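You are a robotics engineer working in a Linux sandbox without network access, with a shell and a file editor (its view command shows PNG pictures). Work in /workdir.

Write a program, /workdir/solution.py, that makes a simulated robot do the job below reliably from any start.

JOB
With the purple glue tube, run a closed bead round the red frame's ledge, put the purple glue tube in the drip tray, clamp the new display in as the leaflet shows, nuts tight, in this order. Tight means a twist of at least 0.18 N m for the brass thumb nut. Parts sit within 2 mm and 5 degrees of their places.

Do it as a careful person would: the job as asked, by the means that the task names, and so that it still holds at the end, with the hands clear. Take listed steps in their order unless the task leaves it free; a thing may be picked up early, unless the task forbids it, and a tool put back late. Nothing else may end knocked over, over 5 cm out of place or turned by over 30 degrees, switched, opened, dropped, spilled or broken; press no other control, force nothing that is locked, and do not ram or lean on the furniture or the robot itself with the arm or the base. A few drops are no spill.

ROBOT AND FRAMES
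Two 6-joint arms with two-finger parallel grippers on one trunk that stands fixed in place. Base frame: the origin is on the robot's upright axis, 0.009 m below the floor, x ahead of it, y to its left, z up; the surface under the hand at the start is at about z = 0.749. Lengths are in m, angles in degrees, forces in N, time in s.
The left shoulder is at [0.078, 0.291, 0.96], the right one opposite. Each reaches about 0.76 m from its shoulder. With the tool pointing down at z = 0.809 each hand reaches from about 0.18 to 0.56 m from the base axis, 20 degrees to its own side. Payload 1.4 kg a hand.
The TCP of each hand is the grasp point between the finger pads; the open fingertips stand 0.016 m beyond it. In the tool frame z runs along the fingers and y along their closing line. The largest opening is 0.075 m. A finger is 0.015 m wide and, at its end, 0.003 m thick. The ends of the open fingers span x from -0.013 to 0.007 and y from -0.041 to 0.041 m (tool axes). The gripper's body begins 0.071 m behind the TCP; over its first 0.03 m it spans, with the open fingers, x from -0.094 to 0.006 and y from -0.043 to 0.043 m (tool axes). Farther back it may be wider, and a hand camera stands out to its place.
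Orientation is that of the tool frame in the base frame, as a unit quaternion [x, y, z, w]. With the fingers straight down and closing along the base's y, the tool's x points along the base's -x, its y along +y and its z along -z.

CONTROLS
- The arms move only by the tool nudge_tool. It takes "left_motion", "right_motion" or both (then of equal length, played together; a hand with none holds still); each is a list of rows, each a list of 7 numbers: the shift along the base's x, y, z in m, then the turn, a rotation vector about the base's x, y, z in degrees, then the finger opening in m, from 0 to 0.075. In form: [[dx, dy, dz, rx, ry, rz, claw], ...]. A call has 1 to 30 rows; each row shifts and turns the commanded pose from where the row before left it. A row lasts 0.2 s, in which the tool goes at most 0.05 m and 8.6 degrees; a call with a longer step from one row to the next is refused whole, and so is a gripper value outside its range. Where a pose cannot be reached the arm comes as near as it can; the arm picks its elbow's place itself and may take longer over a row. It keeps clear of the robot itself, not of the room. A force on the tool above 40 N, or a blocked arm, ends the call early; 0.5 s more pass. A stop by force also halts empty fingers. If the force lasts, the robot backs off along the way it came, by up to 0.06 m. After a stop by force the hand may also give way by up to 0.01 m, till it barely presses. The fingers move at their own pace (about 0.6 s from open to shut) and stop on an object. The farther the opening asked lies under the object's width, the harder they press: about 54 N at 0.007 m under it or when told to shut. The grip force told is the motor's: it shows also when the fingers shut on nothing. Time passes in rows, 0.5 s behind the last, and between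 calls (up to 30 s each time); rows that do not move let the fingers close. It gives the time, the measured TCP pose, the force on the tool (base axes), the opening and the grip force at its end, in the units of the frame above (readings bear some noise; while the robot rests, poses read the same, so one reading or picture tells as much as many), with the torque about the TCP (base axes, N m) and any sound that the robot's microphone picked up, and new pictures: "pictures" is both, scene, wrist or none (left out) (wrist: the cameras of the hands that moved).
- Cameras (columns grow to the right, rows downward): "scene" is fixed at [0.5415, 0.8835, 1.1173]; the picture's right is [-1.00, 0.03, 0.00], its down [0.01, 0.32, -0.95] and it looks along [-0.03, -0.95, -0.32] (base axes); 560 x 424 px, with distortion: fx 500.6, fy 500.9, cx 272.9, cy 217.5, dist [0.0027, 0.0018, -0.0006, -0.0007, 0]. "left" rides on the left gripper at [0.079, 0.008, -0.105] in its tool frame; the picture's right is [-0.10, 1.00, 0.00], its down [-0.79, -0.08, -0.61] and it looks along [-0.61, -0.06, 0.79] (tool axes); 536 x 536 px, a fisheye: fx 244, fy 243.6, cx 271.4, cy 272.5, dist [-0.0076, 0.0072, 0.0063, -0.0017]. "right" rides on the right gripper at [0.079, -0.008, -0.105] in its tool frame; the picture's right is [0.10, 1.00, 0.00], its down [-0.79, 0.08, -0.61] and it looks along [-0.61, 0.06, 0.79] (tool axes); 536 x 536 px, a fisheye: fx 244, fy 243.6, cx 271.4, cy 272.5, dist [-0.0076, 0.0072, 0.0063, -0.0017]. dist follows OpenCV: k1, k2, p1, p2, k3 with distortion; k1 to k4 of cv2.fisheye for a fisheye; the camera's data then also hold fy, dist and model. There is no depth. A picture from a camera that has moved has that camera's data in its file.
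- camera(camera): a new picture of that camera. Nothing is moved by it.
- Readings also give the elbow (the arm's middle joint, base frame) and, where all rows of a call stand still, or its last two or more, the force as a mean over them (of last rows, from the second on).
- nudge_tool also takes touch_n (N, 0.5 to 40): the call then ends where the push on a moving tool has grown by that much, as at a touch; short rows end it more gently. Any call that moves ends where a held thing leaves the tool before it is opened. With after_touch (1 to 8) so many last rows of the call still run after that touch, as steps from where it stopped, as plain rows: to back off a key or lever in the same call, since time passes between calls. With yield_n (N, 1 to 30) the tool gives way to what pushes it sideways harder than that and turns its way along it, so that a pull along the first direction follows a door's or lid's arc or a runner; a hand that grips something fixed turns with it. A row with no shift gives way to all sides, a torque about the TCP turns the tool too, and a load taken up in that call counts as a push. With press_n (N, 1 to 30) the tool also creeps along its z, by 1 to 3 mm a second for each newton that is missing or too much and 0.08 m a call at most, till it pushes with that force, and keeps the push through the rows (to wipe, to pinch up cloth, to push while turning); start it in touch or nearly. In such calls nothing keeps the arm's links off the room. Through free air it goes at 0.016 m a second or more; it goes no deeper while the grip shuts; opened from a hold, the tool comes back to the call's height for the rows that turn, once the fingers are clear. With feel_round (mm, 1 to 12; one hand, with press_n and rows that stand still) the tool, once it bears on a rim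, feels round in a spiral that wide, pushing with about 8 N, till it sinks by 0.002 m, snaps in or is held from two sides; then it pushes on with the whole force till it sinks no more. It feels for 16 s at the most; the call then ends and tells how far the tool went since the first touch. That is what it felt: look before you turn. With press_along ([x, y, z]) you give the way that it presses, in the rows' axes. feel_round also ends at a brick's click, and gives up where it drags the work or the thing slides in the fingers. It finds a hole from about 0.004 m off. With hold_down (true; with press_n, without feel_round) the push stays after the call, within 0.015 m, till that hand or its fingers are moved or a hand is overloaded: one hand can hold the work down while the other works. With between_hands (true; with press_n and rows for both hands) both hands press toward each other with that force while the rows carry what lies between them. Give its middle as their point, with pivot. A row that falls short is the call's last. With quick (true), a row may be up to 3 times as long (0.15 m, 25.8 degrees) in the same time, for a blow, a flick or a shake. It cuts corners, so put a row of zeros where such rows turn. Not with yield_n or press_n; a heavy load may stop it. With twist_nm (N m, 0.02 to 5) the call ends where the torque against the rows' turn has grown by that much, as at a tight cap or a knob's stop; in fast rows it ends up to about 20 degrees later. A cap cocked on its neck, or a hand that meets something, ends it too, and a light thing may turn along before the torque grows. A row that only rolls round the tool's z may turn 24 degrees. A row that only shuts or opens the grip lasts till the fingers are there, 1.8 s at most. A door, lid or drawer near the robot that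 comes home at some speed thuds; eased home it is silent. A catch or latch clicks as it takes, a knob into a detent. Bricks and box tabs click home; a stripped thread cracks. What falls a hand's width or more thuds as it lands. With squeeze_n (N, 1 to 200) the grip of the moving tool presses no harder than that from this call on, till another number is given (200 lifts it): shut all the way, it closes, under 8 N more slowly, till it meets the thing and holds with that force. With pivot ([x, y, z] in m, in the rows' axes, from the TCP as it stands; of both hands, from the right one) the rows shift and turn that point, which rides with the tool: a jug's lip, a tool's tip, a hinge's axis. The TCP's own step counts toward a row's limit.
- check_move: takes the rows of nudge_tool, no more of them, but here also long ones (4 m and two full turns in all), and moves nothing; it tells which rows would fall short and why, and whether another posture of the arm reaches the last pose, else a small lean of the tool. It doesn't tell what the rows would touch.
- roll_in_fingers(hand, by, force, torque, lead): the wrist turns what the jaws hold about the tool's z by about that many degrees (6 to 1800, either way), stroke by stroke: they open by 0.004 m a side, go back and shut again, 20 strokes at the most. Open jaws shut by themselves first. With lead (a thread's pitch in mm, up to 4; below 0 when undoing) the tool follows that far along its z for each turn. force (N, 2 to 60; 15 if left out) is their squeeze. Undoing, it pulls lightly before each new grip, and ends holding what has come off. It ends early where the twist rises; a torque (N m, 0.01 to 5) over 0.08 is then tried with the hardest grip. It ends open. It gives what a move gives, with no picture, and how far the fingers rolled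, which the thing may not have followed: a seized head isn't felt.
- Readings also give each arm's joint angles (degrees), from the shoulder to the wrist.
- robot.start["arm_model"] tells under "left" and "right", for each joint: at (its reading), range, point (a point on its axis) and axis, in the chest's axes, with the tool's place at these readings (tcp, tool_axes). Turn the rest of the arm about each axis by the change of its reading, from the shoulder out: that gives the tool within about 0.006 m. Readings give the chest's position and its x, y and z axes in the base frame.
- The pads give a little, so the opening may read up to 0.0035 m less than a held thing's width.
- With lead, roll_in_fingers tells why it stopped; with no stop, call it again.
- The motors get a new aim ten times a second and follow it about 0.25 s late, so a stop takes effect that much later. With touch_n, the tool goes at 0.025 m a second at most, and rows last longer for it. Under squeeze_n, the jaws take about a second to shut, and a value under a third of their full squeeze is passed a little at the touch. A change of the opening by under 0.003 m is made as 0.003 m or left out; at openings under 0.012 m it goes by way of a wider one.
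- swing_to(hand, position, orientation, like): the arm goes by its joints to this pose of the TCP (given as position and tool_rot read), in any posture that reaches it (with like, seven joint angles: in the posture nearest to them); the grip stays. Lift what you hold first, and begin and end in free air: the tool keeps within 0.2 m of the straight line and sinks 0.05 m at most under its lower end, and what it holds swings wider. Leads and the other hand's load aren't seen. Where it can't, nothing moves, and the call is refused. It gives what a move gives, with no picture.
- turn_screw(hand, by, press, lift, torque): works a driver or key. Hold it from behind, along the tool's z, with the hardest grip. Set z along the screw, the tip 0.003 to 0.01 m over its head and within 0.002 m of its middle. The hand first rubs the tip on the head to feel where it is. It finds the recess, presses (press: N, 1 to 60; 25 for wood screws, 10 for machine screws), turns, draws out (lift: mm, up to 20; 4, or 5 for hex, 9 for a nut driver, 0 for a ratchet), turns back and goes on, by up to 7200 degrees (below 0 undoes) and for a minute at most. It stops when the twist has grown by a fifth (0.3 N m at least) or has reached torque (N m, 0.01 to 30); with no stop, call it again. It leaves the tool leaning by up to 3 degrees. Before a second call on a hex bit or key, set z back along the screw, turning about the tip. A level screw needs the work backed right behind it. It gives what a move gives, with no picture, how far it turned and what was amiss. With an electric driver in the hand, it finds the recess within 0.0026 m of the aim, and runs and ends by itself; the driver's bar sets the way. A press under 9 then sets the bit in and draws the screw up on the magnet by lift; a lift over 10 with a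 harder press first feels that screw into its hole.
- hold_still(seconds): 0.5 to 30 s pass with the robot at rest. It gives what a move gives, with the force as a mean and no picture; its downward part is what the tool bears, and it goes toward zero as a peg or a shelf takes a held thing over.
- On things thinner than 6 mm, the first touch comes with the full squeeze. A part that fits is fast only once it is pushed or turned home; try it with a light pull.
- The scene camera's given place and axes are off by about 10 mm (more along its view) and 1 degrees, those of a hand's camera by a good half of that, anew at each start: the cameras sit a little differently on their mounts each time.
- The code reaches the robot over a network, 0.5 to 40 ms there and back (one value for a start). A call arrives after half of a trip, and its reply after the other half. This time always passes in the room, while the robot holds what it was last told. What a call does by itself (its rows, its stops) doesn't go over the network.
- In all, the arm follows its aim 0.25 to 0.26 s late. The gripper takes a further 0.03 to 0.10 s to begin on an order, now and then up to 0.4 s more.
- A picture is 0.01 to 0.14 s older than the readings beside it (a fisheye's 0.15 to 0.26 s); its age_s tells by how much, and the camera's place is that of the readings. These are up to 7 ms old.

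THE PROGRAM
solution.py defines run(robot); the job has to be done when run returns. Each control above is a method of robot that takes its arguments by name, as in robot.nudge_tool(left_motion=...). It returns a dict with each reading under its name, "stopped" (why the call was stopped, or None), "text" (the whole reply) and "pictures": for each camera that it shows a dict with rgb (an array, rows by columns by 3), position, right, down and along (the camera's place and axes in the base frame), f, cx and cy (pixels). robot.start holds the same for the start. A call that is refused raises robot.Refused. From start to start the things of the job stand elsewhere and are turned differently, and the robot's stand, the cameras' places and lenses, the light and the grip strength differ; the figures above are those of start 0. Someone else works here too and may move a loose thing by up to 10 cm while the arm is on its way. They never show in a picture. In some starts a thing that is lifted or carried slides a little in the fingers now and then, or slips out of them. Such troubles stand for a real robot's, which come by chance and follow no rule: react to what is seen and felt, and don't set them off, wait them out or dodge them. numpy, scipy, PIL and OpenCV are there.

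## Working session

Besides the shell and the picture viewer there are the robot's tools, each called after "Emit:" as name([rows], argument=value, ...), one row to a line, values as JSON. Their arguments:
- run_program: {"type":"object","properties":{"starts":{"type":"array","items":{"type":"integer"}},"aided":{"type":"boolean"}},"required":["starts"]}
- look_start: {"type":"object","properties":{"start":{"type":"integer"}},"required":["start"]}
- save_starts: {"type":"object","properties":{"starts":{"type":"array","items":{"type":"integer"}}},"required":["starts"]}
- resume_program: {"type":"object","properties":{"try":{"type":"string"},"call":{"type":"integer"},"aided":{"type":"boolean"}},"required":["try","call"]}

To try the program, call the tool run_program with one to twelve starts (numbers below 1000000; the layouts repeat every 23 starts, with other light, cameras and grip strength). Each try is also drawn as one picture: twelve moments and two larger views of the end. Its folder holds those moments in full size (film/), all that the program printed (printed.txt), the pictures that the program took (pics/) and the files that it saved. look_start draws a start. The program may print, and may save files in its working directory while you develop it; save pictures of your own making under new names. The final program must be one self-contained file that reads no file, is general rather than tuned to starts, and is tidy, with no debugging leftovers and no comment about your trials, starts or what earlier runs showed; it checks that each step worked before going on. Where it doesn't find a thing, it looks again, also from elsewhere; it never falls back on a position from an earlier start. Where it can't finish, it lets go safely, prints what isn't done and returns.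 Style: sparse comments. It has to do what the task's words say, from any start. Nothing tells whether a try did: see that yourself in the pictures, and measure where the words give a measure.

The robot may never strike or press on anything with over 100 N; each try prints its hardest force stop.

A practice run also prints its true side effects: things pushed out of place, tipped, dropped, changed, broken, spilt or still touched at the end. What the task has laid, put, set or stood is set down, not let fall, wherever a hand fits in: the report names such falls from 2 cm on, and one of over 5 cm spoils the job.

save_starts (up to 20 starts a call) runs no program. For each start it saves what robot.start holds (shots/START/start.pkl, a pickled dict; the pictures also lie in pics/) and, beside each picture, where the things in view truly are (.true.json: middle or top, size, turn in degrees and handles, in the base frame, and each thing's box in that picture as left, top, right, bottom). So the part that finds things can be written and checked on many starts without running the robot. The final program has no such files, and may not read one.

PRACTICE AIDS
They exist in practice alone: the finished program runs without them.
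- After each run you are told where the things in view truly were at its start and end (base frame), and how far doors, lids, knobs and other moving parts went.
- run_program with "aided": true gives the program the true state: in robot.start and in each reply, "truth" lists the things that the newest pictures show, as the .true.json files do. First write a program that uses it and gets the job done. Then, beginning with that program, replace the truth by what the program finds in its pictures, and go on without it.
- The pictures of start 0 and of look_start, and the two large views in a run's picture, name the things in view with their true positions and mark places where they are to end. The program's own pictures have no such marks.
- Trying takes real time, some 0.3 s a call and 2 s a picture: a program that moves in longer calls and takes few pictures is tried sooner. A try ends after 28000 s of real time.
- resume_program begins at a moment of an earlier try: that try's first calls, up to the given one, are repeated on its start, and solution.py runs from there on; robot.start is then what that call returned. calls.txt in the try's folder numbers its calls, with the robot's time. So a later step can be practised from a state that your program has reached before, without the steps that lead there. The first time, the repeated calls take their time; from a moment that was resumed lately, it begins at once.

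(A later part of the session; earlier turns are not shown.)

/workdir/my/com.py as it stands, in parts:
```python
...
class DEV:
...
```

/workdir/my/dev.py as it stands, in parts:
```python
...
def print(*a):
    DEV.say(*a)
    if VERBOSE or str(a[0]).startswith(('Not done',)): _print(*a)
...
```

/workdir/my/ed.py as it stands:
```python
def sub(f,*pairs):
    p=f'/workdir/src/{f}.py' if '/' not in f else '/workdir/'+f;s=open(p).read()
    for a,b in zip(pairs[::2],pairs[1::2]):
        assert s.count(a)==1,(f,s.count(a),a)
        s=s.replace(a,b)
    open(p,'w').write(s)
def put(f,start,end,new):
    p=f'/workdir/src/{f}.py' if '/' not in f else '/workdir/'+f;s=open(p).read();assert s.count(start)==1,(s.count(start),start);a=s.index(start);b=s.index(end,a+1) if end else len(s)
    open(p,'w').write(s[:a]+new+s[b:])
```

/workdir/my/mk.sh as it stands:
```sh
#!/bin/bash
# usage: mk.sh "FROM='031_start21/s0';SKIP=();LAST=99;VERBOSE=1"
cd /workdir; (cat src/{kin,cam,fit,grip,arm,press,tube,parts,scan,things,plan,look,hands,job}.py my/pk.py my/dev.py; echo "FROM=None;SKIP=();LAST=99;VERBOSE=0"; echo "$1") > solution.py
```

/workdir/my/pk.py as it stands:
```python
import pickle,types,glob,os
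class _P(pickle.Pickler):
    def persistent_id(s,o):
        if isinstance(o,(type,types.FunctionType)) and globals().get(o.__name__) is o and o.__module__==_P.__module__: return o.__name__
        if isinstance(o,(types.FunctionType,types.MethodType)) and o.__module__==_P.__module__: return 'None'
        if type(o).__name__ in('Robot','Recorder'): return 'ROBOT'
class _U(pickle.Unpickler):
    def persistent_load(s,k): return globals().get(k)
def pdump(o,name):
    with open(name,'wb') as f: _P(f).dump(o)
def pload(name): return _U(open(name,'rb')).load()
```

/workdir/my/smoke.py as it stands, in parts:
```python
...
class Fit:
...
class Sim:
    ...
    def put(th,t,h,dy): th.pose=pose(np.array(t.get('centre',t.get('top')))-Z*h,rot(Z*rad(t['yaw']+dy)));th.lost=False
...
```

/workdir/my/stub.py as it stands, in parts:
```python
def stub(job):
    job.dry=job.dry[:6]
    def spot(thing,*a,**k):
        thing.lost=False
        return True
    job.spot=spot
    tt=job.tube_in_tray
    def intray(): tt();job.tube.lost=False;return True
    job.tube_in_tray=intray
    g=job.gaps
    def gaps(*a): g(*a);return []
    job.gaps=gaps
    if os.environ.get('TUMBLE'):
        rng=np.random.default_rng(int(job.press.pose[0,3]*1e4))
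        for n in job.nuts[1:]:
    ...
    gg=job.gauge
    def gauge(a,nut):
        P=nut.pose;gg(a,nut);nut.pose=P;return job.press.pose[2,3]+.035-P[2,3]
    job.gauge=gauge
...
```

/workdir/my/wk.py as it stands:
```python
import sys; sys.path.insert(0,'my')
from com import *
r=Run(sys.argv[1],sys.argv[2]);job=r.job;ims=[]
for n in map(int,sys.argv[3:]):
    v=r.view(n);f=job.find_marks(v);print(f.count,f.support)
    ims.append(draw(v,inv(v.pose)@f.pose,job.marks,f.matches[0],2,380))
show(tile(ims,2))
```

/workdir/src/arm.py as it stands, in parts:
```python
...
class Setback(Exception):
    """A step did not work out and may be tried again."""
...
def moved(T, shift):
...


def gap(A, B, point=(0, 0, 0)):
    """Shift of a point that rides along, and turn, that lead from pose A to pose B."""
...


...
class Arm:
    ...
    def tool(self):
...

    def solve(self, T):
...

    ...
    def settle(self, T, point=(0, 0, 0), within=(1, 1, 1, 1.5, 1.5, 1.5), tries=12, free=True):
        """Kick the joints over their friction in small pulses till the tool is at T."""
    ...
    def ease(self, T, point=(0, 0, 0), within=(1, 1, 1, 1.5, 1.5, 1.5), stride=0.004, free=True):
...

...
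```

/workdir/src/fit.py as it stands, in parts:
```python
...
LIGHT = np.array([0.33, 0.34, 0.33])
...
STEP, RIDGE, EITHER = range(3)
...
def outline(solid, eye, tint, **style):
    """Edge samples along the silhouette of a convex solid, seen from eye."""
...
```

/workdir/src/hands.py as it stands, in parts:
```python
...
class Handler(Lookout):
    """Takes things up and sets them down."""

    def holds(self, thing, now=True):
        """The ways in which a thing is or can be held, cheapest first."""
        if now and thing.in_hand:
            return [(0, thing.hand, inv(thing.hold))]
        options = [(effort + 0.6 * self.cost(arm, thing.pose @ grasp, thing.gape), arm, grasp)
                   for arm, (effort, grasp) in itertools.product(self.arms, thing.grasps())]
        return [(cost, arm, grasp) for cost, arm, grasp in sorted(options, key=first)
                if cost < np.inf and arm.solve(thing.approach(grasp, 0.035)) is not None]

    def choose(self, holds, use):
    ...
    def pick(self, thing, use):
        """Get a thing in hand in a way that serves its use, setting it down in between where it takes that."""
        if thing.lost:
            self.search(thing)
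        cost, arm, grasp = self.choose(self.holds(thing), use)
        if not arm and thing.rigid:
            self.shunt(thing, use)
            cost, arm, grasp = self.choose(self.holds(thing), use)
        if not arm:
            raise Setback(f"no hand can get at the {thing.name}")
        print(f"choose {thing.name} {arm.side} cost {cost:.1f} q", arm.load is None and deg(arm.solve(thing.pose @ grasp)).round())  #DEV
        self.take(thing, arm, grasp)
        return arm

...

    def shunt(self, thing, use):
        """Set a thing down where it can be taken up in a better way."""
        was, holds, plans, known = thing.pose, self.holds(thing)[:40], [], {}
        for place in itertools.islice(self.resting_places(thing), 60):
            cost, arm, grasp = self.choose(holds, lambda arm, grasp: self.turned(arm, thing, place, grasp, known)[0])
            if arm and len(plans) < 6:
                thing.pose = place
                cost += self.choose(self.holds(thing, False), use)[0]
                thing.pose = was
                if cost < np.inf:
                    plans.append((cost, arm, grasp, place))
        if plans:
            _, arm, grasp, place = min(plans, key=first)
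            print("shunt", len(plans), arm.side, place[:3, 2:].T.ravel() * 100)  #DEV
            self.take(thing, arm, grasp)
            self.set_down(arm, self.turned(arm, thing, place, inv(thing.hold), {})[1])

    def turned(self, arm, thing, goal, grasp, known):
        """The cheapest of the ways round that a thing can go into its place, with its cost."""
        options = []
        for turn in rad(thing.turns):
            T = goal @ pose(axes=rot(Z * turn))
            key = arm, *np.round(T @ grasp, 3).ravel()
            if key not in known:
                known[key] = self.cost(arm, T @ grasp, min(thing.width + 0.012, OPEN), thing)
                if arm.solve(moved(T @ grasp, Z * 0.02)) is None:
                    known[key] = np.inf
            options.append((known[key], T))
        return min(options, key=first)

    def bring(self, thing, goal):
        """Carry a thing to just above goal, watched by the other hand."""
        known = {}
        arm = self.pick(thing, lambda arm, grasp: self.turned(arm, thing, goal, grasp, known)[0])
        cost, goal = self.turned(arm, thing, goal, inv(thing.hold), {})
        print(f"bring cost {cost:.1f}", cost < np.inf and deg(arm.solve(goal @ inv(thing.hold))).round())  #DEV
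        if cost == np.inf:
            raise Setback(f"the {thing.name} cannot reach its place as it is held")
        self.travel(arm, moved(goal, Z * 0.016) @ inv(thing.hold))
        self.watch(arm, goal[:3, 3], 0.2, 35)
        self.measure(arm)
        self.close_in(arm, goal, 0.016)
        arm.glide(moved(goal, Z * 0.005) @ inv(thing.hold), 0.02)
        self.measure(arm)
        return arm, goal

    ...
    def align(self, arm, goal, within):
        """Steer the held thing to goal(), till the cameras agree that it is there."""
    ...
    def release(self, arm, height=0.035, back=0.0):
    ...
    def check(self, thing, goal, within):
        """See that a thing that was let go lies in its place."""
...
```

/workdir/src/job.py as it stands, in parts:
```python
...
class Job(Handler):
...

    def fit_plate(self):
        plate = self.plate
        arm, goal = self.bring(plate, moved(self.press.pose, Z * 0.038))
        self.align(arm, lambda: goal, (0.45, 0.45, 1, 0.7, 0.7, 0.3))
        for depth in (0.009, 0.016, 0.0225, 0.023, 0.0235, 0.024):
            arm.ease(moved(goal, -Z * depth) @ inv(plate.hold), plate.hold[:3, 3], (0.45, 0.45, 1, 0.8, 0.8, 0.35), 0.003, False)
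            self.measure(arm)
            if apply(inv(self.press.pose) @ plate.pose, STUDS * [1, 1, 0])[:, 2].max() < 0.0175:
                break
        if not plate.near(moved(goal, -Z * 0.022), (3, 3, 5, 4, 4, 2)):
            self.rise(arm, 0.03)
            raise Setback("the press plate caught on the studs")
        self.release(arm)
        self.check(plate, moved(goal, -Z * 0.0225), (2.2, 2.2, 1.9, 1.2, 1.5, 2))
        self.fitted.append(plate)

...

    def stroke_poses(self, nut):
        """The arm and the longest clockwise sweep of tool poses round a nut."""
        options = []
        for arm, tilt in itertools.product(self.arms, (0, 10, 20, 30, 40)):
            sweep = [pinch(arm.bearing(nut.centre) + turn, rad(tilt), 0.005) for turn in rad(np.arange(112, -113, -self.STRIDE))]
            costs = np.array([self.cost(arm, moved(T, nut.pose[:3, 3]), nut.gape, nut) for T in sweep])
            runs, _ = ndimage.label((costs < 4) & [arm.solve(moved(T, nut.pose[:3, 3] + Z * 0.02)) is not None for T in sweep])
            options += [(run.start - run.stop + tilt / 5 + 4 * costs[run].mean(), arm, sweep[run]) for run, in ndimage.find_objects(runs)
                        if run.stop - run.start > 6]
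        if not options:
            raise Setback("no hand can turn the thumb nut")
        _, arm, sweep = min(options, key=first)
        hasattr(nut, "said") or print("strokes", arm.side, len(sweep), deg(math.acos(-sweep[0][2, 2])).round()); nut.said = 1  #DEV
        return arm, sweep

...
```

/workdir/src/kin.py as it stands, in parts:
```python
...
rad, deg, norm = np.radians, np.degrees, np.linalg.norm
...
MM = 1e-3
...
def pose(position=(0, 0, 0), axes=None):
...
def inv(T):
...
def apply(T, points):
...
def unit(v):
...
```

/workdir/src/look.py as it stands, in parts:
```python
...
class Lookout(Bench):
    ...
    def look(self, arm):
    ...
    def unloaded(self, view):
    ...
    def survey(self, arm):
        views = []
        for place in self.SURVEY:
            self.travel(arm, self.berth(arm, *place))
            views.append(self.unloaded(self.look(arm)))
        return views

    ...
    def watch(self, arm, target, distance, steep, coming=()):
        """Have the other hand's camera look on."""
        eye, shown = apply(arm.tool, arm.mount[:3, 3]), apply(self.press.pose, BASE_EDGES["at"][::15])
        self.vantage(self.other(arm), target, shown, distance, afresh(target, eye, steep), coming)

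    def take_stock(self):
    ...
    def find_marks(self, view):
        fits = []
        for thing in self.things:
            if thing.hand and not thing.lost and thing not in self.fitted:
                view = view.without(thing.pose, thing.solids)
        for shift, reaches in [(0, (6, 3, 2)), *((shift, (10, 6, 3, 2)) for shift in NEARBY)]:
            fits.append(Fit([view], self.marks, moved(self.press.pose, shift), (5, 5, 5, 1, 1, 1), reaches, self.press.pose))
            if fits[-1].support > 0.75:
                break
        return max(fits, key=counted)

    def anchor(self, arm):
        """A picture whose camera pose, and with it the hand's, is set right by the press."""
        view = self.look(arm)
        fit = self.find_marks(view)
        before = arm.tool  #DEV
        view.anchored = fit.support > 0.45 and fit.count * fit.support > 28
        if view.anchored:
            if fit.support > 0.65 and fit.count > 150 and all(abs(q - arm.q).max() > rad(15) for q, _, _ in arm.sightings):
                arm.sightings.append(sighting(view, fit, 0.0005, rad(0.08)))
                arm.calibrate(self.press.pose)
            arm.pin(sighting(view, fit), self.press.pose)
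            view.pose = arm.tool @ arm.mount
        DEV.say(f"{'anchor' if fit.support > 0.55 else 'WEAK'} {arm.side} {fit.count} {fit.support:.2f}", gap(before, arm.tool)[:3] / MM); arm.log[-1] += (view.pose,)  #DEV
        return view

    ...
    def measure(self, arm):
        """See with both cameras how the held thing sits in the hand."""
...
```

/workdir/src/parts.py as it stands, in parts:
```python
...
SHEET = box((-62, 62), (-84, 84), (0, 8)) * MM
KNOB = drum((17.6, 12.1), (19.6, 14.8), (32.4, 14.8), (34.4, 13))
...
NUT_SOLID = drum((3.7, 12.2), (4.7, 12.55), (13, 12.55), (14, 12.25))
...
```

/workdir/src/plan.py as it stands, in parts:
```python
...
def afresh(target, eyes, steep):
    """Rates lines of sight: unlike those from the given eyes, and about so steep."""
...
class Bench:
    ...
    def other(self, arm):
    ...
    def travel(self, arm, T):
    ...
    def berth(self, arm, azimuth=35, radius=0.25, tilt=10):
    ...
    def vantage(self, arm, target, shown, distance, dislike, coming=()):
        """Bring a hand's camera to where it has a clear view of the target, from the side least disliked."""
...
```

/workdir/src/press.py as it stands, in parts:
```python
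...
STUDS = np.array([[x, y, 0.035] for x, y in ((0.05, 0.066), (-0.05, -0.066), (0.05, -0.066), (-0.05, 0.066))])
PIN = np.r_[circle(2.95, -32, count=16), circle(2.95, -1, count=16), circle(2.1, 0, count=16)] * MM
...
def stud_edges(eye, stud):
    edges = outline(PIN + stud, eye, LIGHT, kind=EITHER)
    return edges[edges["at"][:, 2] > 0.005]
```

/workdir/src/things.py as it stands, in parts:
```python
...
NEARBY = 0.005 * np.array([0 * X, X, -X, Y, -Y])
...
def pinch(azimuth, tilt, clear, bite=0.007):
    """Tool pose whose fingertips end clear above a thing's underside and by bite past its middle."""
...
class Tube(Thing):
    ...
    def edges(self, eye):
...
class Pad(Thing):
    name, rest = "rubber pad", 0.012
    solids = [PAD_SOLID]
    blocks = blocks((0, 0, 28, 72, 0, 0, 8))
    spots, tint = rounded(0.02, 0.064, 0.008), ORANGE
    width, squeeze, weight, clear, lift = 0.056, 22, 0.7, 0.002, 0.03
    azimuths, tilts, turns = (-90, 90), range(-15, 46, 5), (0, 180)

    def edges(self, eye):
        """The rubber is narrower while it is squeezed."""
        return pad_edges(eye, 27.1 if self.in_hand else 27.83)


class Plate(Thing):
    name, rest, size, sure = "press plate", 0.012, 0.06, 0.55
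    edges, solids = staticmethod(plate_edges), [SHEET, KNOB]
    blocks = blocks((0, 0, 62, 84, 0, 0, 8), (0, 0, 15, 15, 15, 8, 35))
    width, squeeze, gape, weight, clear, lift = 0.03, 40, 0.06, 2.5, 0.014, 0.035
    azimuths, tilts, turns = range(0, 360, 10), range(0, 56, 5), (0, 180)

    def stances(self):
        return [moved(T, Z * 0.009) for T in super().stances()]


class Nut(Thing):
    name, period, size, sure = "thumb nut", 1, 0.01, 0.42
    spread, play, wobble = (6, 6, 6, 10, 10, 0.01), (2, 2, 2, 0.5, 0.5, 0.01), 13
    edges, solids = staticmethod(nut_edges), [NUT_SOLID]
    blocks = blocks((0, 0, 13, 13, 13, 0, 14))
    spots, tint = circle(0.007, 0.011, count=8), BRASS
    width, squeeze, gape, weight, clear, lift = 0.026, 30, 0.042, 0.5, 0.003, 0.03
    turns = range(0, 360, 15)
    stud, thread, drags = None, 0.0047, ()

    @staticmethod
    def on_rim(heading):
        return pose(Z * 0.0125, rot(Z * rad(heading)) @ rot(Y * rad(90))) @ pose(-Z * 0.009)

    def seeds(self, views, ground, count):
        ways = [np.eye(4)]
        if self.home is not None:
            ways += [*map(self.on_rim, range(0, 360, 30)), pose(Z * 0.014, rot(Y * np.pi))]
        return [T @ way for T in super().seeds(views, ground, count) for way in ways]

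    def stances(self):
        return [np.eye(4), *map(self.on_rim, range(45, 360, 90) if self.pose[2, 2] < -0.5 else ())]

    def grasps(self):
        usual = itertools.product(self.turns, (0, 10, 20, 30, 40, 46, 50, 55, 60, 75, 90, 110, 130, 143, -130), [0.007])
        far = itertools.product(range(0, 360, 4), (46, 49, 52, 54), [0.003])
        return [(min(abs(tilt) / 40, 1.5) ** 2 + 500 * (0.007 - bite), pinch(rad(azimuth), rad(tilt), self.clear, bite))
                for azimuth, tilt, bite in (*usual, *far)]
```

```bash
cd /workdir && python3 - <<'E'
import sys; sys.path.insert(0,'my')
from ed import *
sub('things','name, rest = "rubber pad", 0.012','name, rest, sure = "rubber pad", 0.012, 0.48',
'''    edges, solids = staticmethod(plate_edges), [SHEET, KNOB]''','''    edges, solids, holes = staticmethod(plate_edges), [SHEET, KNOB], STUDS * [1, 1, 0]''',
'''    edges, solids = staticmethod(nut_edges), [NUT_SOLID]''','''    edges, solids, holes = staticmethod(nut_edges), [NUT_SOLID], np.zeros((1, 3))''')
sub('press','''    edges = outline(PIN + stud, eye, LIGHT, kind=EITHER)
    return edges[edges["at"][:, 2] > 0.005]''','''    shank, tip = (outline(PIN + stud, eye, LIGHT, kind=EITHER, spacing=spacing) for spacing in (0.002, 0.0006))
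    return np.concatenate([shank[shank["at"][:, 2] > 0.005], tip[tip["at"][:, 2] > 0.025]])''')
sub('look','''            self.travel(arm, self.berth(arm, *place))
            views.append(self.unloaded(self.look(arm)))
''','''            if arm.solve(self.berth(arm, *place)) is not None:
                self.travel(arm, self.berth(arm, *place))
                views.append(self.unloaded(self.look(arm)))
''','''        self.vantage(self.other(arm), target, shown, distance, afresh(target, eye, steep), coming)
''','''        fresh = afresh(target, eye, steep)

        def past_fingers(back):
            return 2 * fresh(back) + 8 * (unit(back * [1, 1, 0.2]) @ arm.tool[:3, 1]) ** 12

        self.vantage(self.other(arm), target, shown, distance, past_fingers if arm.load in self.nuts else fresh, coming)
''')
put('look','        for shift, reaches in [(0, (6, 3, 2))','    def anchor','''        for shifts, spread, reaches, enough in (([0], 1, (6, 3, 2), 0.75), (NEARBY, 1, (10, 6, 3, 2), 0.5), (3 * NEARBY, 2.5, (16, 10, 6, 3, 2), 0)):
            fits += [Fit([view], self.marks, moved(self.press.pose, shift), np.repeat([5, 1], 3) * spread, reaches, self.press.pose)
                     for shift in shifts]
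            if max(fits, key=counted).support > enough:
                break
        return max(fits, key=counted)

''')
sub('hands','''        if not arm and thing.rigid:
            self.shunt(thing, use)''','''        if cost > self.AWKWARD and thing.rigid:
            self.shunt(thing, use, cost)''','def shunt(self, thing, use):','def shunt(self, thing, use, dearest):',
'''                if cost < np.inf:
                    plans''','''                if cost < dearest:
                    plans''',
'''    """Takes things up and sets them down."""
''','''    """Takes things up and sets them down."""

    AWKWARD = 15
''',
'''                    known[key] = np.inf
''','''                    known[key] = np.inf
                if thing in self.nuts and apply(grasp, arm.mount[:3, 3])[2] < 0.05:
                    known[key] += self.AWKWARD
''')
put('job','    def fit_plate','    def stroke_poses','''    def thread(self, arm, over, stride, within):
        """Lower a held thing past where it can catch on the studs, trying a little aside where it does."""
        thing = arm.load
        near = unit((apply(arm.tool, arm.mount[:3, 3]) - over[:3, 3]) * [1, 1, 0])
        side = np.cross(Z, near)
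        for offset in (0, near, 0, 2 * near, side, -side, -near):
            goal = moved(over, stride * offset)
            self.align(arm, lambda: goal, within)
            arm.ease(moved(goal, -Z * 0.0075) @ inv(thing.hold), thing.hold[:3, 3], within, 0.0026, False)
            self.measure(arm)
            print("thread", gap(over, thing.pose)[:3] / MM)  #DEV
            if apply(inv(over) @ thing.pose, thing.holes)[:, 2].max() < -0.0045 and norm(gap(over, thing.pose)[:2]) < 0.005:
                return
            arm.settle(moved(arm.tool, Z * gap(thing.pose, over)[2]), tries=3, free=False)
        raise Setback(f"the {thing.name} catches on a stud")

    def fit_plate(self):
        arm, over = self.bring(self.plate, moved(self.press.pose, Z * 0.038))
        for depth in (0, 0.016):
            self.thread(arm, moved(over, -Z * depth), 0.0005, (0.45, 0.45, 1, 0.7, 0.7, 0.3))
        self.release(arm)
        self.check(self.plate, moved(over, -Z * 0.0225), (2.2, 2.2, 1.6, 1.2, 1.5, 2))
        self.fitted.append(self.plate)

    def start_nut(self, k):
        top = self.press.pose @ pose(STUDS[k])
        nut = min((nut for nut in self.nuts if nut.stud is None),
                  key=lambda nut: (nut.home is None, nut.lost or norm(nut.centre - top[:3, 3])))
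        arm, over = self.bring(nut, moved(top, Z * 0.0025))
        self.thread(arm, over, 0.0013, (0.5, 0.5, 0.8, 1.5, 1.5, 5))
        self.release(arm, 0.025)
        self.check(nut, moved(over, -Z * 0.0085), (3, 3, 4, 15, 15, 360))
        nut.stud = k

''')
put('job','            runs, _ = ndimage.label','        if not options:\n            raise Setback("no hand can turn','''            costs[[arm.solve(moved(T, nut.pose[:3, 3] + Z * 0.02)) is None for T in sweep]] = np.inf
            options += [(run.start - run.stop + tilt / 5 + 5 * costs[run].max(), arm, sweep[run]) for limit in (1.2, 4)
                        for run, in ndimage.find_objects(ndimage.label(costs < limit)[0]) if run.stop - run.start > 6]
''')
E
cat > my/ad.py <<'E'
import sys; sys.path.insert(0,'my')
from com import *
for t in (0,10,20,30,40,46): print(t,apply(pinch(0,rad(t),.003),[.079,0,-.105])[2])
E
python3 my/ad.py; python3 my/wk.py 042_start0 s11 184 186 190 200; time python3 my/smoke.py 21 042_start0 042_start19 2>&1 | tail -8 | cut -c1-400; grep -E "shunt|choose.*nut|strokes" /tmp/smoke21/detail.txt | cut -c1-100
```

```text
0 0.124
10 0.10948542114479126
20 0.09173533665232109
30 0.07128907385791708
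40 0.048767882110278965
46 0.03454185740081713
467 0.5021505376344086
446 0.488499452354874
453 0.4923913043478261
446 0.47396386822529224
21 134 169 258 311 387 450 614 681 835 892 1049 1115 1270 1339 cpu 22
042_start0 135 165 260 320 408 477 633 694 848 904 1075 1146 1304 1365 cpu 38
042_start19 132 164 243 294 370 433 587 642 796 858 1019 1080 1233 1291 cpu 47
[80] choose thumb nut left cost 0.3 q [-42.  28.  37.  25.  -1.  93.]
[93] strokes left 30 0.0
[96] choose thumb nut left cost 0.3 q [-62.  48.  -1.  43.  -1.  66.]
[109] strokes right 30 0.0
[112] choose thumb nut right cost 0.4 q [17. 23. 46. 21.  0.  4.]
[125] strokes right 29 10.0
[128] choose thumb nut right cost 0.6 q [ -2.  23.  44.  18. -19.  73.]
[141] strokes left 30 0.0
[227] choose thumb nut left cost 0.9 q [ -6.  46.  -0.  44.  -2. -96.]
[240] strokes left 21 30.0
[243] choose thumb nut left cost 0.4 q [-52.  60. -27.  55.  -1. -98.]
[256] strokes left 29 10.0
[259] choose thumb nut left cost 20.7 q [-17.  82. -58.  15. -22.  17.]
[272] strokes left 17 40.0
[275] choose thumb nut right cost 1.5 q [  7.  57. -17.  60. -41. 102.]
[288] strokes left 30 0.0
[374] choose thumb nut left cost 1.1 q [-42.  31.  33.   8.  21. -54.]
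[387] strokes left 30 0.0
[390] choose thumb nut left cost 17.0 q [-22.  71. -33.   1.   1.  -5.]
[403] strokes left 30 0.0
[406] choose thumb nut right cost 1.3 q [  4.  38.  25.   6.  30. -47.]
[419] strokes left 30 10.0
[422] choose thumb nut left cost 1.0 q [-60.  66. -35.  27.  -5.  -1.]
[435] strokes left 30 0.0
real	1m48.399s
user	1m47.041s
sys	0m1.263s
```

```bash
cd /workdir && python3 - <<'E'
import sys; sys.path.insert(0,'my')
from ed import *
sub('hands','''                if thing in self.nuts and apply(grasp, arm.mount[:3, 3])[2] < 0.05:
                    known[key] += self.AWKWARD
''','','''        known = {}
        arm = self.pick(thing, lambda arm, grasp: self.turned(arm, thing, goal, grasp, known)[0])
''','''        def use(arm, grasp):
            edge_on = thing in self.nuts and apply(grasp, arm.mount[:3, 3])[2] < 0.06
            return self.turned(arm, thing, goal, grasp, known)[0] + self.AWKWARD * edge_on

        known = {}
        arm = self.pick(thing, use)
''')
E
time python3 my/smoke.py 042_start0 042_start19 2>&1 | tail -8 | cut -c1-400; grep -E "shunt|choose.*nut" /tmp/smoke042_start0/detail.txt | cut -c1-100; cat src/scan.py | sed -n 75,125p
```

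```text
042_start0 135 165 260 320 408 477 633 694 848 950 1121 1229 1388 1449 cpu 36
042_start19 132 164 243 294 370 433 587 683 833 888 1048 1110 1263 1321 cpu 28
[78] choose thumb nut left cost 0.9 q [ -6.  46.  -0.  44.  -2. -96.]
[94] choose thumb nut left cost 0.4 q [-52.  60. -27.  55.  -1. -98.]
[110] shunt 6 left [  0.    0.  100.   39.2   2.   75.6]
[113] choose thumb nut left cost 0.9 q [-34.  36.  18.  15. -25.  51.]
[129] shunt 6 right [  0.    0.  100.   35.6   2.   75.6]
[132] choose thumb nut left cost 0.3 q [-49.  44.   2.  42.  -1.  56.]
[231] choose thumb nut left cost 1.1 q [-42.  31.  33.   8.  21. -54.]
[247] shunt 6 left [  0.    0.  100.   28.4  12.8  73.1]
[250] choose thumb nut left cost 0.3 q [-32.  32.  28.  29.  -4.  -2.]
[266] choose thumb nut right cost 2.2 q [  8.  39.  18.  18.  21. -47.]
[282] choose thumb nut left cost 1.0 q [-60.  66. -35.  27.  -5.  -1.]
    """The logarithm of the points' colour in each view that shows them."""
    pixels = [view.pixel(points) for view in views]
    return np.ma.stack([np.ma.array(np.log(view.sample(view.rgb, uv) + 25), mask=np.dstack([~view.sees(uv)] * 3))
                        for view, uv in zip(views, pixels)])


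def purple_patches(views, points):
    """Poses of the purple patches of about the tube's size, with y along them."""
    colour = tones(views, points)
    purple = ((colour[..., ::2].min(3) - colour[..., 1] > 0.11).mean(0) > 0.55).filled(False)
    labels, count = ndimage.label(ndimage.binary_dilation(purple, iterations=4))
    for label in range(count):
        patch = points[purple & (labels == label + 1)]
        middle, size, turn = cv2.minAreaRect(patch[:, :2].astype(np.float32))
        if len(patch) > 15 and 0.045 < max(size) < 0.11:
            yield pose([*middle, patch[0, 2]], rot(Z * rad(turn + 90 * (size[0] > size[1]))))


class Ground:
    """Where the green mat lies bare, and where unknown things stand up from it."""

    GRID = BENCH[::3, ::3]

    def __init__(self, views, table):
        flat = tones(views, self.GRID + Z * table)
        cast = np.ma.median(flat - np.ma.median(flat, 0), (1, 2), keepdims=True)
        ground = np.ma.median(flat - cast, 0)
        mat = ndimage.binary_opening((ground[..., 1] - ground[..., ::2].max(2) > 0.08).filled(False))
        green = np.ma.median(ground[mat], 0)
        self.bare = ((ground - green).std(2) < 0.05).filled(False)
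        self.dull = (ground.std(2) < 0.15).filled(False) & ~self.bare
        mat = cv2.fillConvexPoly(mat.astype(np.uint8), cv2.convexHull(np.argwhere(mat.T)), 1)
        mat = ndimage.binary_erosion(mat, iterations=6, border_value=1)
        posts = []
        for height in (0.03, 0.045, 0.06):
            layer = tones(views, self.GRID + Z * (table + height)) - cast
            usual = np.ma.median(layer, 0)
            alike = (((layer - usual).std(3) < 0.09).mean(0) > 0.7) & (layer.count(0)[..., 0] >= 3)
            vivid = ((usual - green).std(2) > 0.11) & (usual.std(2) > 0.15)
            posts.append(self.GRID[mat & (alike & vivid).filled(False)] + Z * (table + height))
        self.posts = np.concatenate(posts)
        self.dull &= mat

    def cells(self, points):
        return tuple(np.clip(np.round((points - self.GRID[0, 0])[..., :2] / (3 * CELL)), 0, np.subtract(self.bare.shape, 1)).astype(int).T)

    def free(self, beside=None):
        """How far each cell is from anything but the mat, or the flat sheet under a given point."""
        sheets, _ = ndimage.label(self.dull)
        clear = self.bare if beside is None else self.bare | self.dull & (sheets == sheets[self.cells(beside)])
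        return ndimage.distance_transform_edt(ndimage.binary_closing(clear)) * 3 * CELL
real	1m5.049s
user	1m4.097s
sys	0m0.879s
```

```bash
cd /workdir && my/mk.sh "DEV.tries=5" && python3 -c "import solution" && df -h . | tail -1 && du -sh runs
```

```text
/dev/vda        252G   19G   63G  23% /
17G	runs
```

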